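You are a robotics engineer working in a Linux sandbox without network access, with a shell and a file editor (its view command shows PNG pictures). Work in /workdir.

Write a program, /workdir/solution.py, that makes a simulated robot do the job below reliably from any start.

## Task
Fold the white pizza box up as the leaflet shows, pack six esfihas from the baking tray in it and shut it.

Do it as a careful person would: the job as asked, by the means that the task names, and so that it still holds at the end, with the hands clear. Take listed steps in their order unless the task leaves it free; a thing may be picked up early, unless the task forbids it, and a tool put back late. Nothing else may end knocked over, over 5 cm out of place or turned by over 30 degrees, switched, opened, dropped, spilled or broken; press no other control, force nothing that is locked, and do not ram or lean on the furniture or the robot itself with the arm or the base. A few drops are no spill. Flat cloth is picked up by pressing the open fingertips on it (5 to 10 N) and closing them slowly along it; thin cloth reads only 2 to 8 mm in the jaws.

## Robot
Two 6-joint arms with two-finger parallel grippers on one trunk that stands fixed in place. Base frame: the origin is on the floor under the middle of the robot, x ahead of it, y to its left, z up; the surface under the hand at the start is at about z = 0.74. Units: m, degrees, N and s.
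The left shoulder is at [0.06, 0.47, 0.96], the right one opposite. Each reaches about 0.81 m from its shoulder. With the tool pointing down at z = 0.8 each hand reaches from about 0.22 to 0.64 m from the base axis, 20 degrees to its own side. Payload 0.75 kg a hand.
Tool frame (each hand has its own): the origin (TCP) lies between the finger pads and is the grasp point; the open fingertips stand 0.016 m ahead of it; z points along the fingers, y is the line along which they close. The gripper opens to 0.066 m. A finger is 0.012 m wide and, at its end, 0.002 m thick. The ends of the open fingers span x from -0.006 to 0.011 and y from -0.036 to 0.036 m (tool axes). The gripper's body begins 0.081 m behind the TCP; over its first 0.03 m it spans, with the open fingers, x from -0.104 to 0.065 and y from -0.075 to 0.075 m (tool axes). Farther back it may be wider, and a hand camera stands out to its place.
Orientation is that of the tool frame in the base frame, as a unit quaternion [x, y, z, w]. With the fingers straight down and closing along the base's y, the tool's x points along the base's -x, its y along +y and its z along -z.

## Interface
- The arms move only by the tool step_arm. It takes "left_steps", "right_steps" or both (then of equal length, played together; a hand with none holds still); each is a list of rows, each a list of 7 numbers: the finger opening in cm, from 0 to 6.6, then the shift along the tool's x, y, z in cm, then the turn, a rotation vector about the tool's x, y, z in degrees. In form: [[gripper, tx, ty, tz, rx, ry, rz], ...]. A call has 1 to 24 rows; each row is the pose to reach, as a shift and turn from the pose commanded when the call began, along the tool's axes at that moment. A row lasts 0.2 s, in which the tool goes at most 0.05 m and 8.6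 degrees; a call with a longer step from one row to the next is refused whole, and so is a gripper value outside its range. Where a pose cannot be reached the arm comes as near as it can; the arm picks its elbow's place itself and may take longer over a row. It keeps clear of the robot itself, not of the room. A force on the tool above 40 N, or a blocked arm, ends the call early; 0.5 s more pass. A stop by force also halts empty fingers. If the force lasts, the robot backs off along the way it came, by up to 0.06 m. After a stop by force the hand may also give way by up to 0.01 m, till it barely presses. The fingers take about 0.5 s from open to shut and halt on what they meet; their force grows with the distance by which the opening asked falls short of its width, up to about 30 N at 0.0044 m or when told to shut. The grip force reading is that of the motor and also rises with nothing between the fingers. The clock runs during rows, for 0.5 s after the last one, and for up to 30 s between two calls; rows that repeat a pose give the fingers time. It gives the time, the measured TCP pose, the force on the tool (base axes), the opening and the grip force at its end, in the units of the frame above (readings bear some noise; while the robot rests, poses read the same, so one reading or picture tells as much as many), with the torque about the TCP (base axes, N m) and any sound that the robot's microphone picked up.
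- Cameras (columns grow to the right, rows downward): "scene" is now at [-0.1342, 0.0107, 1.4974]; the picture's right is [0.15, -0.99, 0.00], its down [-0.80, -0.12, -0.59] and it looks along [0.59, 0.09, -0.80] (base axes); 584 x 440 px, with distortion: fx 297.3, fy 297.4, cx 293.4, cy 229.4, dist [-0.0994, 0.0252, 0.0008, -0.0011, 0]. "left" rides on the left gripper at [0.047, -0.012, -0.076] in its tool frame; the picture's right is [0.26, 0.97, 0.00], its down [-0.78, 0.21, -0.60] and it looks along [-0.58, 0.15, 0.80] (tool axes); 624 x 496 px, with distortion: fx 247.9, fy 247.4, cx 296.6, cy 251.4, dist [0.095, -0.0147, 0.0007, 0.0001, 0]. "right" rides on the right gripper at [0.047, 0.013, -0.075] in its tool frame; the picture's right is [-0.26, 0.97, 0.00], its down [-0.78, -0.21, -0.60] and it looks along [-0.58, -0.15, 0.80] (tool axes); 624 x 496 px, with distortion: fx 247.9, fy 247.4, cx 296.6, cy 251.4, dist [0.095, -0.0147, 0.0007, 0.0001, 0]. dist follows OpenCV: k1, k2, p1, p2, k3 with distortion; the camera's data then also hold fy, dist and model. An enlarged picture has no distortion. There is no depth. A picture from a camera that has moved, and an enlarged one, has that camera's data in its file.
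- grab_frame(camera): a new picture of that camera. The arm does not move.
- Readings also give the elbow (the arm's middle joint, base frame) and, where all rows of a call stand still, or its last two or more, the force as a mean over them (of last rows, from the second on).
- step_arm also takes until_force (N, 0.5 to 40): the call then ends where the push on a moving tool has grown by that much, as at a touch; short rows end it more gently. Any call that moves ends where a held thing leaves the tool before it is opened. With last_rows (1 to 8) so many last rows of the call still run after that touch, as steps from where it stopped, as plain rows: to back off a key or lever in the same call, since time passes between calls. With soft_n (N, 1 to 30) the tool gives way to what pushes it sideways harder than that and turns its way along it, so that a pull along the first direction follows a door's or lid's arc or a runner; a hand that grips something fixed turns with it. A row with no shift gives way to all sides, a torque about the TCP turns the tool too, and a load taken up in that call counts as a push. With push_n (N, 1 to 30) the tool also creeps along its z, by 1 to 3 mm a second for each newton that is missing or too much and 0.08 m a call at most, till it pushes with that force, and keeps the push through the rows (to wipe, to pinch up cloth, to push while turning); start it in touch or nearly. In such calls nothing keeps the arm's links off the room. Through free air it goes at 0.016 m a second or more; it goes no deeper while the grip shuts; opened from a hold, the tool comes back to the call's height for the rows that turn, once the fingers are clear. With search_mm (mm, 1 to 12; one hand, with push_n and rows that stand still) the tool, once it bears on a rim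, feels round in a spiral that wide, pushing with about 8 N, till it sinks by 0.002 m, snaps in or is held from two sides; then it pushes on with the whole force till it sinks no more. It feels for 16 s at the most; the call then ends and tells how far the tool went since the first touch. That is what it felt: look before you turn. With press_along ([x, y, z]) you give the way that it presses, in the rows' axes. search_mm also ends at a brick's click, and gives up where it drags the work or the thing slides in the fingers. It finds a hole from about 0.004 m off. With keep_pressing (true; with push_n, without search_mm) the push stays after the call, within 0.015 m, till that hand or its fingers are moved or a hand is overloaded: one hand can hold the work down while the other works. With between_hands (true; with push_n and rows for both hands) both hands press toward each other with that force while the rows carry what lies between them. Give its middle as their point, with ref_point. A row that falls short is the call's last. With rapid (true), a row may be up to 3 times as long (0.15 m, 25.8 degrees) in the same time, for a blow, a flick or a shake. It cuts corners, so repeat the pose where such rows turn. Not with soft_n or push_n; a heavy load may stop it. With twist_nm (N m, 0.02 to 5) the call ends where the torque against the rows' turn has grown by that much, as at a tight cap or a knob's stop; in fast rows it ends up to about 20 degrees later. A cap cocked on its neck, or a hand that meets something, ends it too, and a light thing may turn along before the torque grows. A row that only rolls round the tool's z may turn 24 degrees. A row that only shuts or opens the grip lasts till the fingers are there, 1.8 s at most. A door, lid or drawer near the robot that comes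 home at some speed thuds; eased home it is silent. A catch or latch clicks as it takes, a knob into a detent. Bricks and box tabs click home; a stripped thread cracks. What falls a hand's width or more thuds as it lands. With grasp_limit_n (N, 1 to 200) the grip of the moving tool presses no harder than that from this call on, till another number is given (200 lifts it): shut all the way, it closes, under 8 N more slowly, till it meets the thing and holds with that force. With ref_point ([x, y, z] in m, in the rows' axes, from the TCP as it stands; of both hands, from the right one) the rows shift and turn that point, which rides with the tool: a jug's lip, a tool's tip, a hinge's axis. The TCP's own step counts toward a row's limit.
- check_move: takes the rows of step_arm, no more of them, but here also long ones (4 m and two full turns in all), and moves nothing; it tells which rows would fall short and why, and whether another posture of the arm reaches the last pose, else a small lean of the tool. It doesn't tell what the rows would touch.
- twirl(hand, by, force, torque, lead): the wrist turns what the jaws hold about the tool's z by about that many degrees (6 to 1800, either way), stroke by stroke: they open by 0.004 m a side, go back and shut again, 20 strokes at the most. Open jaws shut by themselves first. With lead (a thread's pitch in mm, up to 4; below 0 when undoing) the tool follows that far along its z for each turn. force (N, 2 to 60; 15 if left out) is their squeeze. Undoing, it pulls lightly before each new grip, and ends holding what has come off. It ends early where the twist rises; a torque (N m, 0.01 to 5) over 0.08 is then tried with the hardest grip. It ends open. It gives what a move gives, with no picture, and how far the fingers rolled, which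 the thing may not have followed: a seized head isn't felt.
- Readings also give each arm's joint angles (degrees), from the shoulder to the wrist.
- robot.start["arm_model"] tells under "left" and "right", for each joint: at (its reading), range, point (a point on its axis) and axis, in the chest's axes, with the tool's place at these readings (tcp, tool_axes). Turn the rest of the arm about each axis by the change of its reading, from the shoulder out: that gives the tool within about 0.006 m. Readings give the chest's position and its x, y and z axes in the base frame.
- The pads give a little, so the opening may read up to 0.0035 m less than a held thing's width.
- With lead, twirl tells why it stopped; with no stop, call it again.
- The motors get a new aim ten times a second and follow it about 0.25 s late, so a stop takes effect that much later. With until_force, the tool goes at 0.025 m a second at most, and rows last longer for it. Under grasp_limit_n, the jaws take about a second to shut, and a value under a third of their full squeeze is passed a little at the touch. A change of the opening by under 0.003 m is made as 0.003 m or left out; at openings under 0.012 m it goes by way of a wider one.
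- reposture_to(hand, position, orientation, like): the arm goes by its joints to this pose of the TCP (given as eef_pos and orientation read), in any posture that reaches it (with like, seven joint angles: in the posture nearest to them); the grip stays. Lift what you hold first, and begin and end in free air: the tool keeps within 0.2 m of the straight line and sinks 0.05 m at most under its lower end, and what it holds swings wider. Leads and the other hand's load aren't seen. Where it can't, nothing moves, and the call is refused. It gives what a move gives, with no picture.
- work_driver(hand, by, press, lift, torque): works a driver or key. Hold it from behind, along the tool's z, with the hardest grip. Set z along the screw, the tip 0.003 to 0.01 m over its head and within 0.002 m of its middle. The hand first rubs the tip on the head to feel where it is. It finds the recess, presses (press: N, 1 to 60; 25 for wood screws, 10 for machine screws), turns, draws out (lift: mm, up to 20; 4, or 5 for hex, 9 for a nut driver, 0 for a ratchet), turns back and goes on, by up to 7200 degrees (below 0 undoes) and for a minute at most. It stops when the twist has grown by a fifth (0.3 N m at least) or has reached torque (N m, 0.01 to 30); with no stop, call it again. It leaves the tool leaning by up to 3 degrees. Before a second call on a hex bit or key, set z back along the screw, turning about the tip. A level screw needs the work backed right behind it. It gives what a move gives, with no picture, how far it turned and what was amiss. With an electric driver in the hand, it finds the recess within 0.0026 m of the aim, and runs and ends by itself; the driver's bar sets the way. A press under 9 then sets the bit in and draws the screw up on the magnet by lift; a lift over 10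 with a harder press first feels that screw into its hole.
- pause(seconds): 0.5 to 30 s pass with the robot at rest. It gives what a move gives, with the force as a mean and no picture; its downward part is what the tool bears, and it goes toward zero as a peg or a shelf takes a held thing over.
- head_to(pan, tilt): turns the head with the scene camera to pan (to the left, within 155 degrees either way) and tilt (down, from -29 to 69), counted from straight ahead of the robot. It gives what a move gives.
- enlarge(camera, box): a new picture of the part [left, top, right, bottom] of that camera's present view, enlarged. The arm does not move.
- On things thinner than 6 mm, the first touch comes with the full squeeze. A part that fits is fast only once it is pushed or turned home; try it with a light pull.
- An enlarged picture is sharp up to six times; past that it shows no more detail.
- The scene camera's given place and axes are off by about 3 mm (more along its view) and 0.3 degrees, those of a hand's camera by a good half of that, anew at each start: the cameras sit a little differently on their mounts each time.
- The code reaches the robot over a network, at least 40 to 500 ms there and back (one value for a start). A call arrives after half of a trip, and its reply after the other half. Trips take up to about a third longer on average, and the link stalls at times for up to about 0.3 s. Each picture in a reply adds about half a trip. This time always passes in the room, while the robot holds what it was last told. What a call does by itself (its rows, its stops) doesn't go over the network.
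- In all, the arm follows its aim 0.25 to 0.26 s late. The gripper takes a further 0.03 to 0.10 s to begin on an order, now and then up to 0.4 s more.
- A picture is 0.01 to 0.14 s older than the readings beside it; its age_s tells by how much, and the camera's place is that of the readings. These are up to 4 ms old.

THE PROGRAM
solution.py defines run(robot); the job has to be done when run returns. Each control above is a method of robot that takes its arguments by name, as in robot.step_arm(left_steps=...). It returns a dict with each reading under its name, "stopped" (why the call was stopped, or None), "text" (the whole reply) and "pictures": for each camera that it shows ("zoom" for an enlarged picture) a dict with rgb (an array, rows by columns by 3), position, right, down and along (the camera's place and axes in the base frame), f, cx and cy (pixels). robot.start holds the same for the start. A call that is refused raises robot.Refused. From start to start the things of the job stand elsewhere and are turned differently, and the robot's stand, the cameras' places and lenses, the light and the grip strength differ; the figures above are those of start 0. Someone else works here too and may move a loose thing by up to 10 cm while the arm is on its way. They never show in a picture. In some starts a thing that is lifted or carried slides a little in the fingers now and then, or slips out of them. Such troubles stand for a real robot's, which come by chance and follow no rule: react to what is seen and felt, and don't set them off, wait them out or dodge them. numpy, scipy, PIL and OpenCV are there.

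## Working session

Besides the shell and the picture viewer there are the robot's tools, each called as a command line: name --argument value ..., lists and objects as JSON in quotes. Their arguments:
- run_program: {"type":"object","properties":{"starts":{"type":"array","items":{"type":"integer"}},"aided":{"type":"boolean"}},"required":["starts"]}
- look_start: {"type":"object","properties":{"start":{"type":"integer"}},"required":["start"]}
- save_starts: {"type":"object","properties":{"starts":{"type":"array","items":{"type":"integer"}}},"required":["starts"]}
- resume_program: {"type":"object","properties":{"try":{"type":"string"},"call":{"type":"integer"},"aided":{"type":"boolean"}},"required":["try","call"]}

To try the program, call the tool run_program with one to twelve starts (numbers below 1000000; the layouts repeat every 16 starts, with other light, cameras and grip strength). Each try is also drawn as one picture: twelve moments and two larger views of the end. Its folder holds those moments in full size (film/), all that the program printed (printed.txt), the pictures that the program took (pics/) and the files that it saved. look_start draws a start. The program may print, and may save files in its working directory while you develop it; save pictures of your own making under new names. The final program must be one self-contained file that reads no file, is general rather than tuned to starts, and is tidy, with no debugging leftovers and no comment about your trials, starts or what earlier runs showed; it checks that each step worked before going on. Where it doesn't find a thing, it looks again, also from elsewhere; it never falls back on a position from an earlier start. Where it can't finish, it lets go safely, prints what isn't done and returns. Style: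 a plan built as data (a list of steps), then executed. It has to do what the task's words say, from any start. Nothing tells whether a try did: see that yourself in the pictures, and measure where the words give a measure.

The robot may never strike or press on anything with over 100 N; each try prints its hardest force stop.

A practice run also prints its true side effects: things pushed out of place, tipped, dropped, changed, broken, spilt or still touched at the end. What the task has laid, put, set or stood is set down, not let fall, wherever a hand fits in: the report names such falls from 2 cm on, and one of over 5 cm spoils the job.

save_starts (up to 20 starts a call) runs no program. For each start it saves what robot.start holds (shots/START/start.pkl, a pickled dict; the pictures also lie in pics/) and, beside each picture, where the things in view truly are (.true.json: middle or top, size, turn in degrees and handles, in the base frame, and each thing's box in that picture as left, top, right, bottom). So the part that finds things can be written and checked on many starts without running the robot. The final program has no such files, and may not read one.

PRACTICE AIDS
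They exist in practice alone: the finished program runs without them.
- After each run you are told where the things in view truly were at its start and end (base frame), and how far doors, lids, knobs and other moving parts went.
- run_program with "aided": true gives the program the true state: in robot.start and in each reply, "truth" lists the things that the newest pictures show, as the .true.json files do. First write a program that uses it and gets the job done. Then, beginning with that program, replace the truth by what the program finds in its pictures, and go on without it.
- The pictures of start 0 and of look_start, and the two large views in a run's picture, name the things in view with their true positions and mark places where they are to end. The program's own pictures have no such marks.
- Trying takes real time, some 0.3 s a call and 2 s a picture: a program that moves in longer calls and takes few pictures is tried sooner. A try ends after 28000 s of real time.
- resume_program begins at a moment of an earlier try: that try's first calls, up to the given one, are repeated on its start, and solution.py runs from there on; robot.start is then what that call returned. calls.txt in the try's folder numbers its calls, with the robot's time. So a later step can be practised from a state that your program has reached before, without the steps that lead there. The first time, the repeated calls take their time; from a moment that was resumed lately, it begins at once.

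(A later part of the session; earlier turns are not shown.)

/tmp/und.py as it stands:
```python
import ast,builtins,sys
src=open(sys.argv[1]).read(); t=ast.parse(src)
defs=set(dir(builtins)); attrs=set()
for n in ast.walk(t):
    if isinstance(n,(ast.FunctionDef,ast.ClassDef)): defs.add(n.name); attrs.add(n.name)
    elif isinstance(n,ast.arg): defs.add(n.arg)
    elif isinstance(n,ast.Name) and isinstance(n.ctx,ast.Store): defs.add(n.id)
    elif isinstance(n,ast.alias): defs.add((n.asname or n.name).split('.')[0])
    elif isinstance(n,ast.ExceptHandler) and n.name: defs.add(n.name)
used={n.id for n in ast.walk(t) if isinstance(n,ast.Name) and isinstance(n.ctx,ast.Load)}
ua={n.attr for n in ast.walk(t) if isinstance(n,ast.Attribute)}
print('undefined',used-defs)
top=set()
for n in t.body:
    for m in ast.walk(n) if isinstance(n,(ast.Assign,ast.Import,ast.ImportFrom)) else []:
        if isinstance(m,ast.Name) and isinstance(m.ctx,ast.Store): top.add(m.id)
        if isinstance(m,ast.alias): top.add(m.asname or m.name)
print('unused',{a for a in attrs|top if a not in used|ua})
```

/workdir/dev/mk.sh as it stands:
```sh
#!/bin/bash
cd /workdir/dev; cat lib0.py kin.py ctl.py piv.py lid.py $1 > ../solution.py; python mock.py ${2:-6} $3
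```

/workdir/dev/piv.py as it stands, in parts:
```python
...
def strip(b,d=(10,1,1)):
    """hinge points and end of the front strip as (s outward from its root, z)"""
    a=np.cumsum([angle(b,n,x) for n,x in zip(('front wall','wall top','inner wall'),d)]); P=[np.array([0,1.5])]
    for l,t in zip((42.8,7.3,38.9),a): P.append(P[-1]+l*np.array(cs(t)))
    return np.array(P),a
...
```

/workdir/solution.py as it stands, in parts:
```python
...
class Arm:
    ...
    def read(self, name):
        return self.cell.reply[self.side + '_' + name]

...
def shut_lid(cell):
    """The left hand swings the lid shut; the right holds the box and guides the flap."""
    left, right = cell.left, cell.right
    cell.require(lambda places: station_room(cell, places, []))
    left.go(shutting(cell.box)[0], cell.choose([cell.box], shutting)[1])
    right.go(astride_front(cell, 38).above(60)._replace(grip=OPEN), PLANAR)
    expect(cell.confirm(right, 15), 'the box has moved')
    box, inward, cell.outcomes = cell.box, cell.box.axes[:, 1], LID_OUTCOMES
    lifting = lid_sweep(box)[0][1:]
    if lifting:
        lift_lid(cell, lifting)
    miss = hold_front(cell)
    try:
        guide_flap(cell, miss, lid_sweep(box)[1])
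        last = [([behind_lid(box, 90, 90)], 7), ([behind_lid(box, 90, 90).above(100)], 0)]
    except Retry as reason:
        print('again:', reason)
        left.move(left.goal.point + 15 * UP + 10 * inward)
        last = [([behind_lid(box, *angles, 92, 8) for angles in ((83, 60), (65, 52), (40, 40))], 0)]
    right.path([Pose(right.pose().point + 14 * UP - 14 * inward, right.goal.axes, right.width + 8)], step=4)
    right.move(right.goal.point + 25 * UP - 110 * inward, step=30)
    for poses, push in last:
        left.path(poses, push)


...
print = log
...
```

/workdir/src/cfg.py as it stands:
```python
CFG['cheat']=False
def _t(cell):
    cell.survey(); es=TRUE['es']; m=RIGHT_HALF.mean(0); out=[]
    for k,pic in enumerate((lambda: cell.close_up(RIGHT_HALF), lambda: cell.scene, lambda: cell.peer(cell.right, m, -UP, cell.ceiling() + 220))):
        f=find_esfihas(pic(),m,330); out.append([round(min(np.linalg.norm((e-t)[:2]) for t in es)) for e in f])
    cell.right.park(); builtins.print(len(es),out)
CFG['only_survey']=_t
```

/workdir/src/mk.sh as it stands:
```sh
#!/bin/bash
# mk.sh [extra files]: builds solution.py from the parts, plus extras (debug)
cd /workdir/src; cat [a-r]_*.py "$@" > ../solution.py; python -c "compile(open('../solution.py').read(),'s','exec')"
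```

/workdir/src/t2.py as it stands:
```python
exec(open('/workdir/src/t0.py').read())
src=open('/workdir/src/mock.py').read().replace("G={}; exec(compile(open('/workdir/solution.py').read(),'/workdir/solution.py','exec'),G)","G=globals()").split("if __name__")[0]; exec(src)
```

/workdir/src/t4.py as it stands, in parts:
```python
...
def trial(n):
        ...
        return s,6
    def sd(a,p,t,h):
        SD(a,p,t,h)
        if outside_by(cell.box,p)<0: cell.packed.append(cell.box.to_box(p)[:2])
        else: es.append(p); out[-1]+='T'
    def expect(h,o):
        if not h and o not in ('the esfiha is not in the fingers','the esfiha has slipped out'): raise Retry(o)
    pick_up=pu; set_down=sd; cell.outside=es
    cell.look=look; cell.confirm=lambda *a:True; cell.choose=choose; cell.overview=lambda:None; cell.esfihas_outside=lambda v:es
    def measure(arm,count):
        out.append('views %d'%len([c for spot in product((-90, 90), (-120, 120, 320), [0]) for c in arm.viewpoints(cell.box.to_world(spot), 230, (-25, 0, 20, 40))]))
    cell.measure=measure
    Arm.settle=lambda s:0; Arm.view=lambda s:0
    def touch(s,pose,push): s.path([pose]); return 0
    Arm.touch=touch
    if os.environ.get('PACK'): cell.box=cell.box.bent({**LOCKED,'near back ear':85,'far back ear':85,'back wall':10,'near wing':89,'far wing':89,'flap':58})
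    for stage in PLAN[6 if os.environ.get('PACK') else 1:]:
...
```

run_program --starts '[5001,5017,5018,5021,5038,5010]' --aided true

```text
start 5001: the program ran to its end; ended at 17 s after 12 calls; force stops 0; side effects: none; picture: runs/126_start5001/film.png
truly, at the start (base frame, m): white pizza box middle [0.346, 0.139, 0.741], turned 24.0 degrees; esfiha middle [0.461, -0.22, 0.753], turned -56.0 degrees; white pizza box inside top [0.345, 0.14, 0.743], turned 24.0 degrees; esfiha middle [0.522, -0.121, 0.753], turned -106.0 degrees; esfiha middle [0.541, -0.201, 0.753], turned -156.0 degrees; esfiha middle [0.621, -0.182, 0.753], turned 104.0 degrees; esfiha middle [0.442, -0.141, 0.753], turned -6.0 degrees; esfiha middle [0.601, -0.102, 0.753], turned 154.0 degrees; white pizza box front wall middle [0.399, 0.022, 0.741], turned to -0.0 degrees (shut 90.0, open 0.0); white pizza box wall top middle [0.409, -0.001, 0.741], turned to 0.0 degrees (shut 90.0, open 0.0); white pizza box left side middle [0.234, 0.088, 0.741], turned to 0.0 degrees (shut 90.0, open 0.0); white pizza box left front ear middle [0.287, -0.03, 0.741], turned to 0.0 degrees (shut 90.0, open 0.0); white pizza box inner wall middle [0.419, -0.023, 0.741], turned to 0.0 degrees (shut 90.0, open 0.0); white pizza box right side middle [0.458, 0.189, 0.741], turned to 0.0 degrees (shut 90.0, open 0.0); white pizza box right front ear middle [0.512, 0.07, 0.741], turned to 0.0 degrees (shut 90.0, open 0.0); white pizza box back wall middle [0.294, 0.256, 0.741], turned to -0.0 degrees (shut 90.0, open 0.0)
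truly, at the end (base frame, m): white pizza box middle [0.346, 0.139, 0.741], turned 24.0 degrees; esfiha middle [0.461, -0.22, 0.753], turned -56.0 degrees; white pizza box inside top [0.345, 0.14, 0.743], turned 24.0 degrees; esfiha middle [0.522, -0.121, 0.753], turned -106.0 degrees; esfiha middle [0.541, -0.201, 0.753], turned -156.0 degrees; esfiha middle [0.621, -0.182, 0.753], turned 104.0 degrees; esfiha middle [0.442, -0.141, 0.753], turned -6.0 degrees; esfiha middle [0.601, -0.102, 0.753], turned 154.0 degrees; white pizza box right lid wing middle [0.346, 0.417, 0.741], turned to 0.0 degrees (shut 90.0, open 0.0); white pizza box lid flap middle [0.195, 0.476, 0.741], turned to 0.0 degrees (shut 90.0, open 0.0); white pizza box lid middle [0.243, 0.368, 0.741], turned to 0.0 degrees (shut 90.0, open 0.0)
truly, parts that move: white pizza box front wall turns from 90 (shut) to 0 (open) degrees: -0 at the start, -0 to -0 on the way, -0 at the end; white pizza box wall top turns from 90 (shut) to 0 (open) degrees: 0 at the start, 0 to 0 on the way, 0 at the end; white pizza box left side turns from 90 (shut) to 0 (open) degrees: 0 at the start, 0 to 0 on the way, 0 at the end; white pizza box left front ear turns from 90 (shut) to 0 (open) degrees: 0 at the start, 0 to 0 on the way, 0 at the end; white pizza box inner wall turns from 90 (shut) to 0 (open) degrees: 0 at the start, 0 to 0 on the way, 0 at the end; white pizza box right side turns from 90 (shut) to 0 (open) degrees: 0 at the start, 0 to 0 on the way, 0 at the end; white pizza box right front ear turns from 90 (shut) to 0 (open) degrees: 0 at the start, 0 to 0 on the way, 0 at the end; white pizza box back wall turns from 90 (shut) to 0 (open) degrees: -0 at the start, -0 to -0 on the way, -0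 at the end
6 [[11, 11, 10, 11, 10, 10], [12, 14, 15, 14, 12], [5, 7, 8, 10, 14]]
done calls 10 real 15

start 5017: the program ran to its end; ended at 17 s after 12 calls; force stops 0; side effects: none; picture: runs/126_start5017/film.png
truly, at the start (base frame, m): white pizza box middle [0.346, 0.139, 0.741], turned 24.0 degrees; esfiha middle [0.461, -0.22, 0.753], turned -56.0 degrees; white pizza box inside top [0.345, 0.14, 0.743], turned 24.0 degrees; esfiha middle [0.522, -0.121, 0.753], turned -106.0 degrees; esfiha middle [0.541, -0.201, 0.753], turned -156.0 degrees; esfiha middle [0.621, -0.182, 0.753], turned 104.0 degrees; esfiha middle [0.442, -0.141, 0.753], turned -6.0 degrees; esfiha middle [0.601, -0.102, 0.753], turned 154.0 degrees; baking tray middle [0.531, -0.161, 0.744], turned 104.0 degrees; white pizza box left side middle [0.234, 0.088, 0.741], turned to 0.0 degrees (shut 90.0, open 0.0); white pizza box left front ear middle [0.287, -0.03, 0.741], turned to 0.0 degrees (shut 90.0, open 0.0); white pizza box inner wall middle [0.419, -0.023, 0.741], turned to 0.0 degrees (shut 90.0, open 0.0); white pizza box front wall middle [0.399, 0.022, 0.741], turned to -0.0 degrees (shut 90.0, open 0.0); white pizza box wall top middle [0.409, -0.001, 0.741], turned to 0.0 degrees (shut 90.0, open 0.0); white pizza box left back ear middle [0.182, 0.205, 0.741], turned to 0.0 degrees (shut 90.0, open 0.0); white pizza box back wall middle [0.294, 0.256, 0.741], turned to -0.0 degrees (shut 90.0, open 0.0)
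truly, at the end (base frame, m): white pizza box middle [0.346, 0.139, 0.741], turned 24.0 degrees; esfiha middle [0.461, -0.22, 0.753], turned -56.0 degrees; white pizza box inside top [0.345, 0.14, 0.743], turned 24.0 degrees; esfiha middle [0.522, -0.121, 0.753], turned -106.0 degrees; esfiha middle [0.541, -0.201, 0.753], turned -156.0 degrees; esfiha middle [0.621, -0.182, 0.753], turned 104.0 degrees; esfiha middle [0.442, -0.141, 0.753], turned -6.0 degrees; esfiha middle [0.601, -0.102, 0.753], turned 154.0 degrees; white pizza box right lid wing middle [0.346, 0.417, 0.741], turned to 0.0 degrees (shut 90.0, open 0.0); white pizza box lid flap middle [0.195, 0.476, 0.741], turned to 0.0 degrees (shut 90.0, open 0.0); white pizza box lid middle [0.243, 0.368, 0.741], turned to 0.0 degrees (shut 90.0, open 0.0)
truly, parts that move: white pizza box left side turns from 90 (shut) to 0 (open) degrees: 0 at the start, 0 to 0 on the way, 0 at the end; white pizza box left front ear turns from 90 (shut) to 0 (open) degrees: 0 at the start, 0 to 0 on the way, 0 at the end; white pizza box inner wall turns from 90 (shut) to 0 (open) degrees: 0 at the start, 0 to 0 on the way, 0 at the end; white pizza box front wall turns from 90 (shut) to 0 (open) degrees: -0 at the start, -0 to -0 on the way, -0 at the end; white pizza box wall top turns from 90 (shut) to 0 (open) degrees: 0 at the start, 0 to 0 on the way, 0 at the end; white pizza box left back ear turns from 90 (shut) to 0 (open) degrees: 0 at the start, 0 to 0 on the way, 0 at the end; white pizza box back wall turns from 90 (shut) to 0 (open) degrees: -0 at the start, -0 to -0 on the way, -0 at the end; white pizza box right side turns from 90 (shut) to 0 (open) degrees: 0 at the start, 0 to 0 on the way, 0 at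 the end
6 [[11, 10, 10, 10, 11, 7], [15, 15, 14, 12], [4, 6, 3, 7, 10]]
done calls 10 real 18

start 5018: the program ran to its end; ended at 17 s after 12 calls; force stops 0; side effects: none; picture: runs/126_start5018/film.png
truly, at the start (base frame, m): white pizza box middle [0.441, 0.245, 0.741], turned 13.0 degrees; esfiha middle [0.54, -0.136, 0.753], turned -135.0 degrees; white pizza box inside top [0.441, 0.246, 0.743], turned 13.0 degrees; esfiha middle [0.431, -0.175, 0.753], turned 75.0 degrees; esfiha middle [0.47, -0.284, 0.753], turned 25.0 degrees; esfiha middle [0.396, -0.249, 0.753], turned -25.0 degrees; esfiha middle [0.505, -0.21, 0.753], turned 125.0 degrees; esfiha middle [0.466, -0.101, 0.753], turned 175.0 degrees; white pizza box left front ear middle [0.352, 0.089, 0.741], turned to 0.0 degrees (shut 90.0, open 0.0); white pizza box front wall middle [0.471, 0.12, 0.741], turned to -0.0 degrees (shut 90.0, open 0.0); white pizza box wall top middle [0.477, 0.096, 0.741], turned to 0.0 degrees (shut 90.0, open 0.0); white pizza box inner wall middle [0.482, 0.072, 0.741], turned to 0.0 degrees (shut 90.0, open 0.0); white pizza box left side middle [0.321, 0.216, 0.741], turned to 0.0 degrees (shut 90.0, open 0.0); white pizza box right front ear middle [0.591, 0.146, 0.741], turned to 0.0 degrees (shut 90.0, open 0.0); baking tray middle [0.468, -0.192, 0.744], turned -25.0 degrees; white pizza box left back ear middle [0.292, 0.34, 0.741], turned to 0.0 degrees (shut 90.0, open 0.0)
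truly, at the end (base frame, m): white pizza box middle [0.441, 0.245, 0.741], turned 13.0 degrees; esfiha middle [0.54, -0.136, 0.753], turned -135.0 degrees; white pizza box inside top [0.441, 0.246, 0.743], turned 13.0 degrees; esfiha middle [0.431, -0.175, 0.753], turned 75.0 degrees; esfiha middle [0.47, -0.284, 0.753], turned 25.0 degrees; esfiha middle [0.396, -0.249, 0.753], turned -25.0 degrees; esfiha middle [0.505, -0.21, 0.753], turned 125.0 degrees; esfiha middle [0.466, -0.101, 0.753], turned 175.0 degrees; white pizza box lid flap middle [0.355, 0.604, 0.741], turned to 0.0 degrees (shut 90.0, open 0.0); white pizza box lid middle [0.383, 0.489, 0.741], turned to 0.0 degrees (shut 90.0, open 0.0); white pizza box left lid wing middle [0.271, 0.466, 0.741], turned to 0.0 degrees (shut 90.0, open 0.0); white pizza box right lid wing middle [0.493, 0.518, 0.741], turned to 0.0 degrees (shut 90.0, open 0.0); white pizza box back wall middle [0.411, 0.369, 0.741], turned to -0.0 degrees (shut 90.0, open 0.0); white pizza box left back ear middle [0.292, 0.34, 0.741], turned to 0.0 degrees (shut 90.0, open 0.0); white pizza box right back ear middle [0.531, 0.397, 0.741], turned to 0.0 degrees (shut 90.0, open 0.0)
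truly, parts that move: white pizza box left front ear turns from 90 (shut) to 0 (open) degrees: 0 at the start, 0 to 0 on the way, 0 at the end; white pizza box front wall turns from 90 (shut) to 0 (open) degrees: -0 at the start, -0 to -0 on the way, -0 at the end; white pizza box wall top turns from 90 (shut) to 0 (open) degrees: 0 at the start, 0 to 0 on the way, 0 at the end; white pizza box inner wall turns from 90 (shut) to 0 (open) degrees: 0 at the start, 0 to 0 on the way, 0 at the end; white pizza box left side turns from 90 (shut) to 0 (open) degrees: 0 at the start, 0 to 0 on the way, 0 at the end; white pizza box right front ear turns from 90 (shut) to 0 (open) degrees: 0 at the start, 0 to 0 on the way, 0 at the end; white pizza box left back ear turns from 90 (shut) to 0 (open) degrees: 0 at the start, 0 to 0 on the way, 0 at the end; white pizza box right side turns from 90 (shut) to 0 (open) degrees: 0 at the start, 0 to 0 on the way, 0 at the end
6 [[3, 2, 3, 4, 4, 3], [2, 3, 4, 4, 4], [13, 16, 11, 16, 21]]
done calls 10 real 15

start 5021: the program ran to its end; ended at 15 s after 12 calls; force stops 0; side effects: none; picture: runs/126_start5021/film.png
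truly, at the start (base frame, m): white pizza box middle [0.417, 0.166, 0.741], turned 18.0 degrees; esfiha middle [0.422, -0.139, 0.753], turned -148.0 degrees; white pizza box inside top [0.417, 0.168, 0.743], turned 18.0 degrees; esfiha middle [0.311, -0.173, 0.753], turned -98.0 degrees; esfiha middle [0.456, -0.25, 0.753], turned 62.0 degrees; esfiha middle [0.384, -0.211, 0.753], turned 162.0 degrees; esfiha middle [0.494, -0.177, 0.753], turned 112.0 degrees; esfiha middle [0.35, -0.1, 0.753], turned -48.0 degrees; baking tray middle [0.403, -0.175, 0.744], turned 62.0 degrees; white pizza box left side middle [0.3, 0.129, 0.741], turned to 0.0 degrees (shut 90.0, open 0.0); white pizza box left front ear middle [0.34, 0.005, 0.741], turned to 0.0 degrees (shut 90.0, open 0.0); white pizza box inner wall middle [0.471, -0.003, 0.741], turned to 0.0 degrees (shut 90.0, open 0.0); white pizza box wall top middle [0.464, 0.02, 0.741], turned to 0.0 degrees (shut 90.0, open 0.0); white pizza box left back ear middle [0.261, 0.25, 0.741], turned to 0.0 degrees (shut 90.0, open 0.0); white pizza box front wall middle [0.456, 0.044, 0.741], turned to -0.0 degrees (shut 90.0, open 0.0); white pizza box back wall middle [0.378, 0.288, 0.741], turned to -0.0 degrees (shut 90.0, open 0.0)
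truly, at the end (base frame, m): white pizza box middle [0.417, 0.166, 0.741], turned 18.0 degrees; esfiha middle [0.422, -0.139, 0.753], turned -148.0 degrees; white pizza box inside top [0.417, 0.168, 0.743], turned 18.0 degrees; esfiha middle [0.311, -0.173, 0.753], turned -98.0 degrees; esfiha middle [0.456, -0.25, 0.753], turned 62.0 degrees; esfiha middle [0.384, -0.211, 0.753], turned 162.0 degrees; esfiha middle [0.494, -0.177, 0.753], turned 112.0 degrees; esfiha middle [0.35, -0.1, 0.753], turned -48.0 degrees; white pizza box lid flap middle [0.305, 0.518, 0.741], turned to 0.0 degrees (shut 90.0, open 0.0); white pizza box right lid wing middle [0.448, 0.443, 0.741], turned to 0.0 degrees (shut 90.0, open 0.0); white pizza box lid middle [0.341, 0.405, 0.741], turned to 0.0 degrees (shut 90.0, open 0.0); white pizza box left lid wing middle [0.231, 0.374, 0.741], turned to 0.0 degrees (shut 90.0, open 0.0)
truly, parts that move: white pizza box left side turns from 90 (shut) to 0 (open) degrees: 0 at the start, 0 to 0 on the way, 0 at the end; white pizza box left front ear turns from 90 (shut) to 0 (open) degrees: 0 at the start, 0 to 0 on the way, 0 at the end; white pizza box inner wall turns from 90 (shut) to 0 (open) degrees: 0 at the start, 0 to 0 on the way, 0 at the end; white pizza box wall top turns from 90 (shut) to 0 (open) degrees: 0 at the start, 0 to 0 on the way, 0 at the end; white pizza box left back ear turns from 90 (shut) to 0 (open) degrees: 0 at the start, 0 to 0 on the way, 0 at the end; white pizza box front wall turns from 90 (shut) to 0 (open) degrees: -0 at the start, -0 to -0 on the way, -0 at the end; white pizza box back wall turns from 90 (shut) to 0 (open) degrees: -0 at the start, -0 to -0 on the way, -0 at the end; white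 pizza box lid flap turns from 90 (shut) to 0 (open) degrees: 0 at the start, 0 to 0 on the way, 0 at the end
6 [[12, 12, 13, 11, 10, 10], [12, 15, 13, 13, 14, 15], [5, 6, 4, 4, 3]]
done calls 10 real 15

start 5038: the program ran to its end; ended at 16 s after 12 calls; force stops 0; side effects: none; picture: runs/126_start5038/film.png
truly, at the start (base frame, m): white pizza box middle [0.425, 0.347, 0.741], turned -17.0 degrees; esfiha middle [0.369, -0.063, 0.753], turned 24.0 degrees; white pizza box inside top [0.425, 0.348, 0.743], turned -17.0 degrees; esfiha middle [0.29, -0.083, 0.753], turned -76.0 degrees; esfiha middle [0.449, -0.043, 0.753], turned 124.0 degrees; esfiha middle [0.31, -0.163, 0.753], turned -26.0 degrees; esfiha middle [0.469, -0.123, 0.753], turned 174.0 degrees; esfiha middle [0.389, -0.143, 0.753], turned 74.0 degrees; baking tray middle [0.379, -0.103, 0.744], turned -76.0 degrees; white pizza box inner wall middle [0.374, 0.176, 0.741], turned to 0.0 degrees (shut 90.0, open 0.0); white pizza box wall top middle [0.381, 0.2, 0.741], turned to 0.0 degrees (shut 90.0, open 0.0); white pizza box front wall middle [0.388, 0.224, 0.741], turned to -0.0 degrees (shut 90.0, open 0.0); white pizza box left front ear middle [0.27, 0.257, 0.741], turned to 0.0 degrees (shut 90.0, open 0.0); white pizza box right front ear middle [0.505, 0.187, 0.741], turned to 0.0 degrees (shut 90.0, open 0.0); white pizza box left side middle [0.306, 0.382, 0.741], turned to 0.0 degrees (shut 90.0, open 0.0); white pizza box right side middle [0.543, 0.312, 0.741], turned to 0.0 degrees (shut 90.0, open 0.0)
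truly, at the end (base frame, m): white pizza box middle [0.425, 0.347, 0.741], turned -17.0 degrees; esfiha middle [0.369, -0.063, 0.753], turned 24.0 degrees; esfiha middle [0.29, -0.083, 0.753], turned -76.0 degrees; esfiha middle [0.449, -0.043, 0.753], turned 124.0 degrees; esfiha middle [0.31, -0.163, 0.753], turned -26.0 degrees; esfiha middle [0.469, -0.123, 0.753], turned 174.0 degrees; esfiha middle [0.389, -0.143, 0.753], turned 74.0 degrees; white pizza box left back ear middle [0.343, 0.504, 0.741], turned to 0.0 degrees (shut 90.0, open 0.0); white pizza box left lid wing middle [0.388, 0.623, 0.741], turned to 0.0 degrees (shut 90.0, open 0.0); white pizza box back wall middle [0.461, 0.47, 0.741], turned to -0.0 degrees (shut 90.0, open 0.0); white pizza box lid middle [0.496, 0.588, 0.741], turned to 0.0 degrees (shut 90.0, open 0.0); white pizza box left side middle [0.306, 0.382, 0.741], turned to 0.0 degrees (shut 90.0, open 0.0); white pizza box lid flap middle [0.53, 0.701, 0.741], turned to 0.0 degrees (shut 90.0, open 0.0)
truly, parts that move: white pizza box inner wall turns from 90 (shut) to 0 (open) degrees: 0 at the start, 0 to 0 on the way, 0 at the end; white pizza box wall top turns from 90 (shut) to 0 (open) degrees: 0 at the start, 0 to 0 on the way, 0 at the end; white pizza box front wall turns from 90 (shut) to 0 (open) degrees: -0 at the start, -0 to -0 on the way, -0 at the end; white pizza box left front ear turns from 90 (shut) to 0 (open) degrees: 0 at the start, 0 to 0 on the way, 0 at the end; white pizza box right front ear turns from 90 (shut) to 0 (open) degrees: 0 at the start, 0 to 0 on the way, 0 at the end; white pizza box left side turns from 90 (shut) to 0 (open) degrees: 0 at the start, 0 to 0 on the way, 0 at the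 end; white pizza box right side turns from 90 (shut) to 0 (open) degrees: 0 at the start, 0 to 0 on the way, 0 at the end; white pizza box left back ear turns from 90 (shut) to 0 (open) degrees: 0 at the start, 0 to 0 on the way, 0 at the end
6 [[3, 4, 4, 4, 3, 4], [1, 4, 3, 4, 6, 4], [22, 23, 24]]
done calls 10 real 16

start 5010: the program ran to its end; ended at 15 s after 12 calls; force stops 0; side effects: none; picture: runs/126_start5010/film.png
truly, at the start (base frame, m): white pizza box middle [0.306, 0.135, 0.741], turned -6.0 degrees; esfiha middle [0.418, -0.207, 0.753], turned -166.0 degrees; white pizza box inside top [0.306, 0.136, 0.743], turned -6.0 degrees; esfiha middle [0.33, -0.131, 0.753], turned -16.0 degrees; esfiha middle [0.5, -0.201, 0.753], turned 94.0 degrees; esfiha middle [0.336, -0.213, 0.753], turned -66.0 degrees; esfiha middle [0.494, -0.119, 0.753], turned 144.0 degrees; esfiha middle [0.412, -0.125, 0.753], turned -116.0 degrees; white pizza box front wall middle [0.291, 0.007, 0.741], turned to -0.0 degrees (shut 90.0, open 0.0); white pizza box wall top middle [0.288, -0.017, 0.741], turned to 0.0 degrees (shut 90.0, open 0.0); white pizza box inner wall middle [0.286, -0.042, 0.741], turned to 0.0 degrees (shut 90.0, open 0.0); white pizza box left front ear middle [0.169, 0.019, 0.741], turned to 0.0 degrees (shut 90.0, open 0.0); white pizza box right front ear middle [0.413, -0.009, 0.741], turned to 0.0 degrees (shut 90.0, open 0.0); white pizza box left side middle [0.183, 0.149, 0.741], turned to 0.0 degrees (shut 90.0, open 0.0); white pizza box right side middle [0.428, 0.121, 0.741], turned to 0.0 degrees (shut 90.0, open 0.0); baking tray middle [0.415, -0.166, 0.744], turned 94.0 degrees
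truly, at the end (base frame, m): white pizza box middle [0.306, 0.135, 0.741], turned -6.0 degrees; esfiha middle [0.418, -0.207, 0.753], turned -166.0 degrees; white pizza box inside top [0.306, 0.136, 0.743], turned -6.0 degrees; esfiha middle [0.33, -0.131, 0.753], turned -16.0 degrees; esfiha middle [0.5, -0.201, 0.753], turned 94.0 degrees; esfiha middle [0.336, -0.213, 0.753], turned -66.0 degrees; esfiha middle [0.494, -0.119, 0.753], turned 144.0 degrees; esfiha middle [0.412, -0.125, 0.753], turned -116.0 degrees; white pizza box lid flap middle [0.348, 0.502, 0.741], turned to 0.0 degrees (shut 90.0, open 0.0); white pizza box lid middle [0.334, 0.384, 0.741], turned to 0.0 degrees (shut 90.0, open 0.0); white pizza box right lid wing middle [0.448, 0.374, 0.741], turned to 0.0 degrees (shut 90.0, open 0.0); white pizza box left lid wing middle [0.221, 0.4, 0.741], turned to 0.0 degrees (shut 90.0, open 0.0)
truly, parts that move: white pizza box front wall turns from 90 (shut) to 0 (open) degrees: -0 at the start, -0 to -0 on the way, -0 at the end; white pizza box wall top turns from 90 (shut) to 0 (open) degrees: 0 at the start, 0 to 0 on the way, 0 at the end; white pizza box inner wall turns from 90 (shut) to 0 (open) degrees: 0 at the start, 0 to 0 on the way, 0 at the end; white pizza box left front ear turns from 90 (shut) to 0 (open) degrees: 0 at the start, 0 to 0 on the way, 0 at the end; white pizza box right front ear turns from 90 (shut) to 0 (open) degrees: 0 at the start, 0 to 0 on the way, 0 at the end; white pizza box left side turns from 90 (shut) to 0 (open) degrees: 0 at the start, 0 to 0 on the way, 0 at the end; white pizza box right side turns from 90 (shut) to 0 (open) degrees: 0 at the start, 0 to 0 on the way, 0 at the end; white pizza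 box lid flap turns from 90 (shut) to 0 (open) degrees: 0 at the start, 0 to 0 on the way, 0 at the end
6 [[8, 8, 8, 10, 8, 8], [12, 11, 11, 12, 16, 5], [5, 5, 7, 3, 8, 6]]
done calls 10 real 15
```

```bash
cd /workdir/src; echo "CFG['cheat']=False" > cfg.py; sed -i 's/cell.esfihas_outside=lambda v:es/cell.esfihas_outside=lambda:es/' t4.py; ./mk.sh; python /tmp/und.py ../solution.py; awk 'length>120{print FILENAME": "FNR}' ../solution.py; wc -l ../solution.py; grep -n -B3 "^# -----" ../solution.py | head -60; OMP_NUM_THREADS=1 PACK=1 timeout 300 python t4.py 3 | cut -c1-300; cp -r /workdir/src /workdir/src_bak_2200; cp ../solution.py /workdir/clean_v1.py
```

```text
undefined set()
unused {'run', '__getitem__', '__init__'}
2112 ../solution.py
38-        raise Retry(otherwise)
39-
40-
41:# ---------------------------------------------------------------- geometry
--
81-    return np.linspace(start, end, int(abs(end - start) / size) + 2)[1:]
82-
83-
84:# ---------------------------------------------------------------- the blank
--
246-        return np.where(face, np.where(normals[slab, plane, 2] > -0.22, WHITE, DARK), BROWN)
247-
248-
249:# ---------------------------------------------------------------- seeing
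--
548-    return list(grid[peaks][np.argsort(-score[peaks])])
549-
550-
551:# ---------------------------------------------------------------- the arms
--
892-        return np.linalg.norm(misses(self.error), axis=1).max()
893-
894-
895:# ---------------------------------------------------------------- the room
--
975-        return np.minimum(clear.min(-1), (self.at(self.edge, middles) - [45, 10]).min(-1))
976-
977-
978:# ---------------------------------------------------------------- looking and making room
--
1194-        crease, posture = self.choose(options, poses)
1195-        self.approach(crease, lambda: poses(crease)[0], posture, outcomes)
1196-        return crease
1197:# ---------------------------------------------------------------- folding
--
1473-    release(arm, crease, top, rest, radius)
1474-
1475-
1476:# ---------------------------------------------------------------- the double front wall
--
1649-    arm.path([at(crease, 99)])
1650-    if cell.clicks >= 2:
1651-        cell.box, cell.outcomes, cell.locked = cell.box.bent(LOCKED), [], True
1652:# ---------------------------------------------------------------- moving the box
--
1721-
1722-
1723-
1724:# ---------------------------------------------------------------- packing and shutting
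--
2014-    cell.left.path([cell.left.goal.above(100)])
2015-
2016-
2017:# ---------------------------------------------------------------- the plan
3 ->(340,40,-5) views 96 R28 R20 R12 R4 R4 R4 | S+20 ->(341,48,-5) | 106
```

```bash
cd /workdir/src; cat mk.sh; python - <<'E'
import glob
for f in sorted(glob.glob('[a-r]_*.py')):
    s=open(f).read().strip('\n').replace("print('again:', reason)","print('trying again:', reason)")
    open(f,'w').write(s+('\n' if f.startswith('p_') else '\n\n\n'))
E
./mk.sh; grep -n -B3 "^# -----" ../solution.py | grep -c -- "-$"; python - <<'E'
import re
s=open('/workdir/solution.py').read()
print(len(re.findall(r'\n\n\n\n',s)), len(re.findall(r'[^\n]\n# ----',s)), [l for l in s.split('\n') if l!=l.rstrip()], repr(s[-60:]))
for l in s.split('\n'):
    if re.search(r'\bstart \d|trial|earlier|debug|run \d|TODO|open\(',l): print(l)
E
python /tmp/und.py ../solution.py; cp ../solution.py /workdir/clean_v1.py
```

```text
#!/bin/bash
# mk.sh [extra files]: builds solution.py from the parts, plus extras (debug)
cd /workdir/src; cat [a-r]_*.py "$@" > ../solution.py; python -c "compile(open('../solution.py').read(),'s','exec')"
32
0 0 [] " remaining) if remaining else 'the box is packed and shut')\n"
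undefined set()
unused {'__getitem__', '__init__', 'run'}
```

run_program --starts '[96,97,98,99,100,101,102,103,104,105,106,107]'

```text
start 96: the program ran to its end; ended at 1607 s after 1041 calls; force stops 2, the hardest at 40 N; side effects: none; picture: runs/127_start96/film.png
truly, at the start (base frame, m): white pizza box middle [0.394, 0.101, 0.741], turned 17.0 degrees; esfiha middle [0.389, -0.18, 0.753], turned -81.0 degrees; white pizza box inside top [0.394, 0.102, 0.743], turned 17.0 degrees; esfiha middle [0.47, -0.168, 0.753], turned 19.0 degrees; esfiha middle [0.401, -0.261, 0.753], turned -31.0 degrees; esfiha middle [0.563, -0.236, 0.753], turned 169.0 degrees; esfiha middle [0.551, -0.155, 0.753], turned 119.0 degrees; esfiha middle [0.482, -0.249, 0.753], turned 69.0 degrees; baking tray middle [0.476, -0.208, 0.744], turned -81.0 degrees; white pizza box left side middle [0.276, 0.065, 0.741], turned to 0.0 degrees (shut 90.0, open 0.0); white pizza box left front ear middle [0.314, -0.06, 0.741], turned to 0.0 degrees (shut 90.0, open 0.0); white pizza box front wall middle [0.431, -0.022, 0.741], turned to -0.0 degrees (shut 90.0, open 0.0); white pizza box left back ear middle [0.24, 0.188, 0.741], turned to 0.0 degrees (shut 90.0, open 0.0); white pizza box wall top middle [0.438, -0.046, 0.741], turned to 0.0 degrees (shut 90.0, open 0.0); white pizza box inner wall middle [0.445, -0.069, 0.741], turned to 0.0 degrees (shut 90.0, open 0.0); white pizza box back wall middle [0.357, 0.224, 0.741], turned to -0.0 degrees (shut 90.0, open 0.0)
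truly, at the end (base frame, m): white pizza box middle [0.364, 0.014, 0.741], turned -11.0 degrees; esfiha middle [0.407, 0.07, 0.752], turned 145.0 degrees; white pizza box inside top [0.364, 0.016, 0.743], turned -11.0 degrees; esfiha middle [0.333, 0.085, 0.752], turned 47.0 degrees; esfiha middle [0.409, 0.008, 0.752], turned -65.0 degrees; esfiha middle [0.331, 0.024, 0.752], turned -155.0 degrees; esfiha middle [0.385, -0.047, 0.752], turned 94.0 degrees; esfiha middle [0.309, -0.034, 0.752], turned -2.0 degrees
truly, parts that move: white pizza box left side turns from 90 (shut) to 0 (open) degrees: 0 at the start, -0.1 to 144 on the way, 89.7 at the end; white pizza box left front ear turns from 90 (shut) to 0 (open) degrees: 0 at the start, -15.5 to 146.5 on the way, 89.5 at the end; white pizza box front wall turns from 90 (shut) to 0 (open) degrees: -0 at the start, -0 to 98 on the way, 89.4 at the end; white pizza box left back ear turns from 90 (shut) to 0 (open) degrees: 0 at the start, -16.5 to 154.8 on the way, 89.3 at the end; white pizza box wall top turns from 90 (shut) to 0 (open) degrees: 0 at the start, 0 to 98.1 on the way, 93.7 at the end; white pizza box inner wall turns from 90 (shut) to 0 (open) degrees: 0 at the start, 0 to 109.8 on the way, 85.5 at the end; white pizza box back wall turns from 90 (shut) to 0 (open) degrees: -0 at the start, -0.6 to 90.6 on the way, 87.2 at the end; white pizza box right side turns from 90 (shut) to 0 (open) degrees: 0 at the start, -0.1 to 140.7 on the way, 90.6 at the end
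trying again: stopped in row 5 (left hand): the force on the tool passed its limit at 40 N (the readings are from after the stop); the commanded pose is now the measured one
trying again: stopped in row 4 (left hand): the force on the tool passed its limit at 40 N (the readings are from after the stop); the commanded pose is now the measured one
the box is packed and shut

start 97: the program ran to its end; ended at 2116 s after 1225 calls; force stops 0; side effects: esfiha was let fall 4 cm into its place; picture: runs/127_start97/film.png
truly, at the start (base frame, m): white pizza box middle [0.351, 0.308, 0.741], turned -6.0 degrees; esfiha middle [0.427, -0.12, 0.753], turned 131.0 degrees; white pizza box inside top [0.351, 0.31, 0.743], turned -6.0 degrees; esfiha middle [0.467, -0.049, 0.753], turned 81.0 degrees; esfiha middle [0.324, 0.031, 0.753], turned -119.0 degrees; esfiha middle [0.356, -0.08, 0.753], turned 31.0 degrees; esfiha middle [0.284, -0.04, 0.753], turned -69.0 degrees; esfiha middle [0.396, -0.009, 0.753], turned -19.0 degrees; baking tray middle [0.376, -0.044, 0.744], turned -119.0 degrees; white pizza box wall top middle [0.336, 0.156, 0.741], turned to 0.0 degrees (shut 90.0, open 0.0); white pizza box front wall middle [0.338, 0.181, 0.741], turned to -0.0 degrees (shut 90.0, open 0.0); white pizza box inner wall middle [0.333, 0.132, 0.741], turned to 0.0 degrees (shut 90.0, open 0.0); white pizza box left front ear middle [0.216, 0.191, 0.741], turned to 0.0 degrees (shut 90.0, open 0.0); white pizza box right front ear middle [0.46, 0.166, 0.741], turned to 0.0 degrees (shut 90.0, open 0.0); white pizza box left side middle [0.228, 0.32, 0.741], turned to 0.0 degrees (shut 90.0, open 0.0); white pizza box right side middle [0.474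, 0.296, 0.741], turned to 0.0 degrees (shut 90.0, open 0.0)
truly, at the end (base frame, m): white pizza box middle [0.353, 0.24, 0.741], turned -11.0 degrees; esfiha middle [0.397, 0.3, 0.752], turned -157.0 degrees; white pizza box inside top [0.353, 0.242, 0.743], turned -11.0 degrees; esfiha middle [0.321, 0.316, 0.752], turned -61.0 degrees; esfiha middle [0.4, 0.24, 0.752], turned -99.0 degrees; esfiha middle [0.325, 0.257, 0.752], turned 37.0 degrees; esfiha middle [0.377, 0.184, 0.752], turned -4.0 degrees; esfiha middle [0.326, 0.201, 0.752], turned -132.0 degrees; white pizza box lid flap middle [0.421, 0.593, 0.785], turned to 54.4 degrees (shut 90.0, open 0.0); white pizza box left lid wing middle [0.306, 0.505, 0.776], turned to 94.3 degrees (shut 90.0, open 0.0); white pizza box lid middle [0.4, 0.486, 0.759], turned to -2.6 degrees (shut 90.0, open 0.0); white pizza box right lid wing middle [0.495, 0.469, 0.776], turned to 93.2 degrees (shut 90.0, open 0.0); white pizza box left back ear middle [0.297, 0.359, 0.762], turned to 82.3 degrees (shut 90.0, open 0.0); white pizza box back wall middle [0.377, 0.366, 0.745], turned to 8.8 degrees (shut 90.0, open 0.0); white pizza box right back ear middle [0.448, 0.329, 0.762], turned to 84.7 degrees (shut 90.0, open 0.0)
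truly, parts that move: white pizza box wall top turns from 90 (shut) to 0 (open) degrees: 0 at the start, -0.2 to 97.9 on the way, 91.2 at the end; white pizza box front wall turns from 90 (shut) to 0 (open) degrees: -0 at the start, -0.6 to 95.6 on the way, 89.3 at the end; white pizza box inner wall turns from 90 (shut) to 0 (open) degrees: 0 at the start, 0 to 110.1 on the way, 87.8 at the end; white pizza box left front ear turns from 90 (shut) to 0 (open) degrees: 0 at the start, -20 to 146.6 on the way, 89.6 at the end; white pizza box right front ear turns from 90 (shut) to 0 (open) degrees: 0 at the start, -13.7 to 140.3 on the way, 89.6 at the end; white pizza box left side turns from 90 (shut) to 0 (open) degrees: 0 at the start, -0.1 to 145.5 on the way, 91.5 at the end; white pizza box right side turns from 90 (shut) to 0 (open) degrees: 0 at the start, -0.1 to 143 on the way, 91.8 at the end; white pizza box lid turns from 90 (shut) to 0 (open) degrees: 0 at the start, -2.9 to 0.1 on the way, -2.6 at the end
trying again: the box has moved
trying again: the box has moved
trying again: the box has moved
trying again: the box has moved
trying again: the esfiha has moved
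trying again: the esfiha has slipped out
trying again: no esfiha is seen within reach
trying again: no esfiha is seen within reach
trying again: no esfiha is seen within reach
trying again: no esfiha is seen within reach
trying again: no esfiha is seen within reach
trying again: no esfiha is seen within reach
trying again: no esfiha is seen within reach
not done: pack six esfihas; shut the lid

start 98: the program ran to its end; ended at 1962 s after 1117 calls; force stops 1, the hardest at 40 N; side effects: none; picture: runs/127_start98/film.png
truly, at the start (base frame, m): white pizza box middle [0.306, 0.135, 0.741], turned -6.0 degrees; esfiha middle [0.418, -0.207, 0.753], turned -166.0 degrees; white pizza box inside top [0.306, 0.136, 0.743], turned -6.0 degrees; esfiha middle [0.33, -0.131, 0.753], turned -16.0 degrees; esfiha middle [0.5, -0.201, 0.753], turned 94.0 degrees; esfiha middle [0.336, -0.213, 0.753], turned -66.0 degrees; esfiha middle [0.494, -0.119, 0.753], turned 144.0 degrees; esfiha middle [0.412, -0.125, 0.753], turned -116.0 degrees; white pizza box front wall middle [0.291, 0.007, 0.741], turned to -0.0 degrees (shut 90.0, open 0.0); white pizza box wall top middle [0.288, -0.017, 0.741], turned to 0.0 degrees (shut 90.0, open 0.0); white pizza box inner wall middle [0.286, -0.042, 0.741], turned to 0.0 degrees (shut 90.0, open 0.0); baking tray middle [0.415, -0.166, 0.744], turned 94.0 degrees; white pizza box left front ear middle [0.169, 0.019, 0.741], turned to 0.0 degrees (shut 90.0, open 0.0); white pizza box right front ear middle [0.413, -0.009, 0.741], turned to 0.0 degrees (shut 90.0, open 0.0); white pizza box left side middle [0.183, 0.149, 0.741], turned to 0.0 degrees (shut 90.0, open 0.0); white pizza box right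 side middle [0.428, 0.121, 0.741], turned to 0.0 degrees (shut 90.0, open 0.0)
truly, at the end (base frame, m): white pizza box middle [0.358, 0.077, 0.741], turned -14.0 degrees; esfiha middle [0.407, 0.138, 0.752], turned 163.0 degrees; white pizza box inside top [0.358, 0.079, 0.743], turned -14.0 degrees; esfiha middle [0.333, 0.152, 0.752], turned -100.0 degrees; esfiha middle [0.406, 0.073, 0.752], turned -9.0 degrees; esfiha middle [0.33, 0.089, 0.752], turned 127.0 degrees; esfiha middle [0.378, 0.013, 0.752], turned -145.0 degrees; esfiha middle [0.305, 0.035, 0.752], turned -43.0 degrees
truly, parts that move: white pizza box front wall turns from 90 (shut) to 0 (open) degrees: -0 at the start, -0.4 to 93.9 on the way, 89.4 at the end; white pizza box wall top turns from 90 (shut) to 0 (open) degrees: 0 at the start, -0.2 to 97.4 on the way, 93.9 at the end; white pizza box inner wall turns from 90 (shut) to 0 (open) degrees: 0 at the start, 0 to 109.8 on the way, 85.3 at the end; white pizza box left front ear turns from 90 (shut) to 0 (open) degrees: 0 at the start, -30.1 to 142.8 on the way, 89.6 at the end; white pizza box right front ear turns from 90 (shut) to 0 (open) degrees: 0 at the start, -16.2 to 142.5 on the way, 89.6 at the end; white pizza box left side turns from 90 (shut) to 0 (open) degrees: 0 at the start, -0.1 to 149.4 on the way, 91.2 at the end; white pizza box right side turns from 90 (shut) to 0 (open) degrees: 0 at the start, -0.1 to 143.9 on the way, 89.8 at the end; white pizza box lid flap turns from 90 (shut) to 0 (open) degrees: 0 at the start, 0 to 114.3 on the way, 84.8 at the end
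trying again: stopped in row 4 (left hand): the force on the tool passed its limit at 40 N (the readings are from after the stop); the commanded pose is now the measured one
the box is packed and shut

start 99: the program ran to its end; ended at 1757 s after 1046 calls; force stops 0; side effects: none; picture: runs/127_start99/film.png
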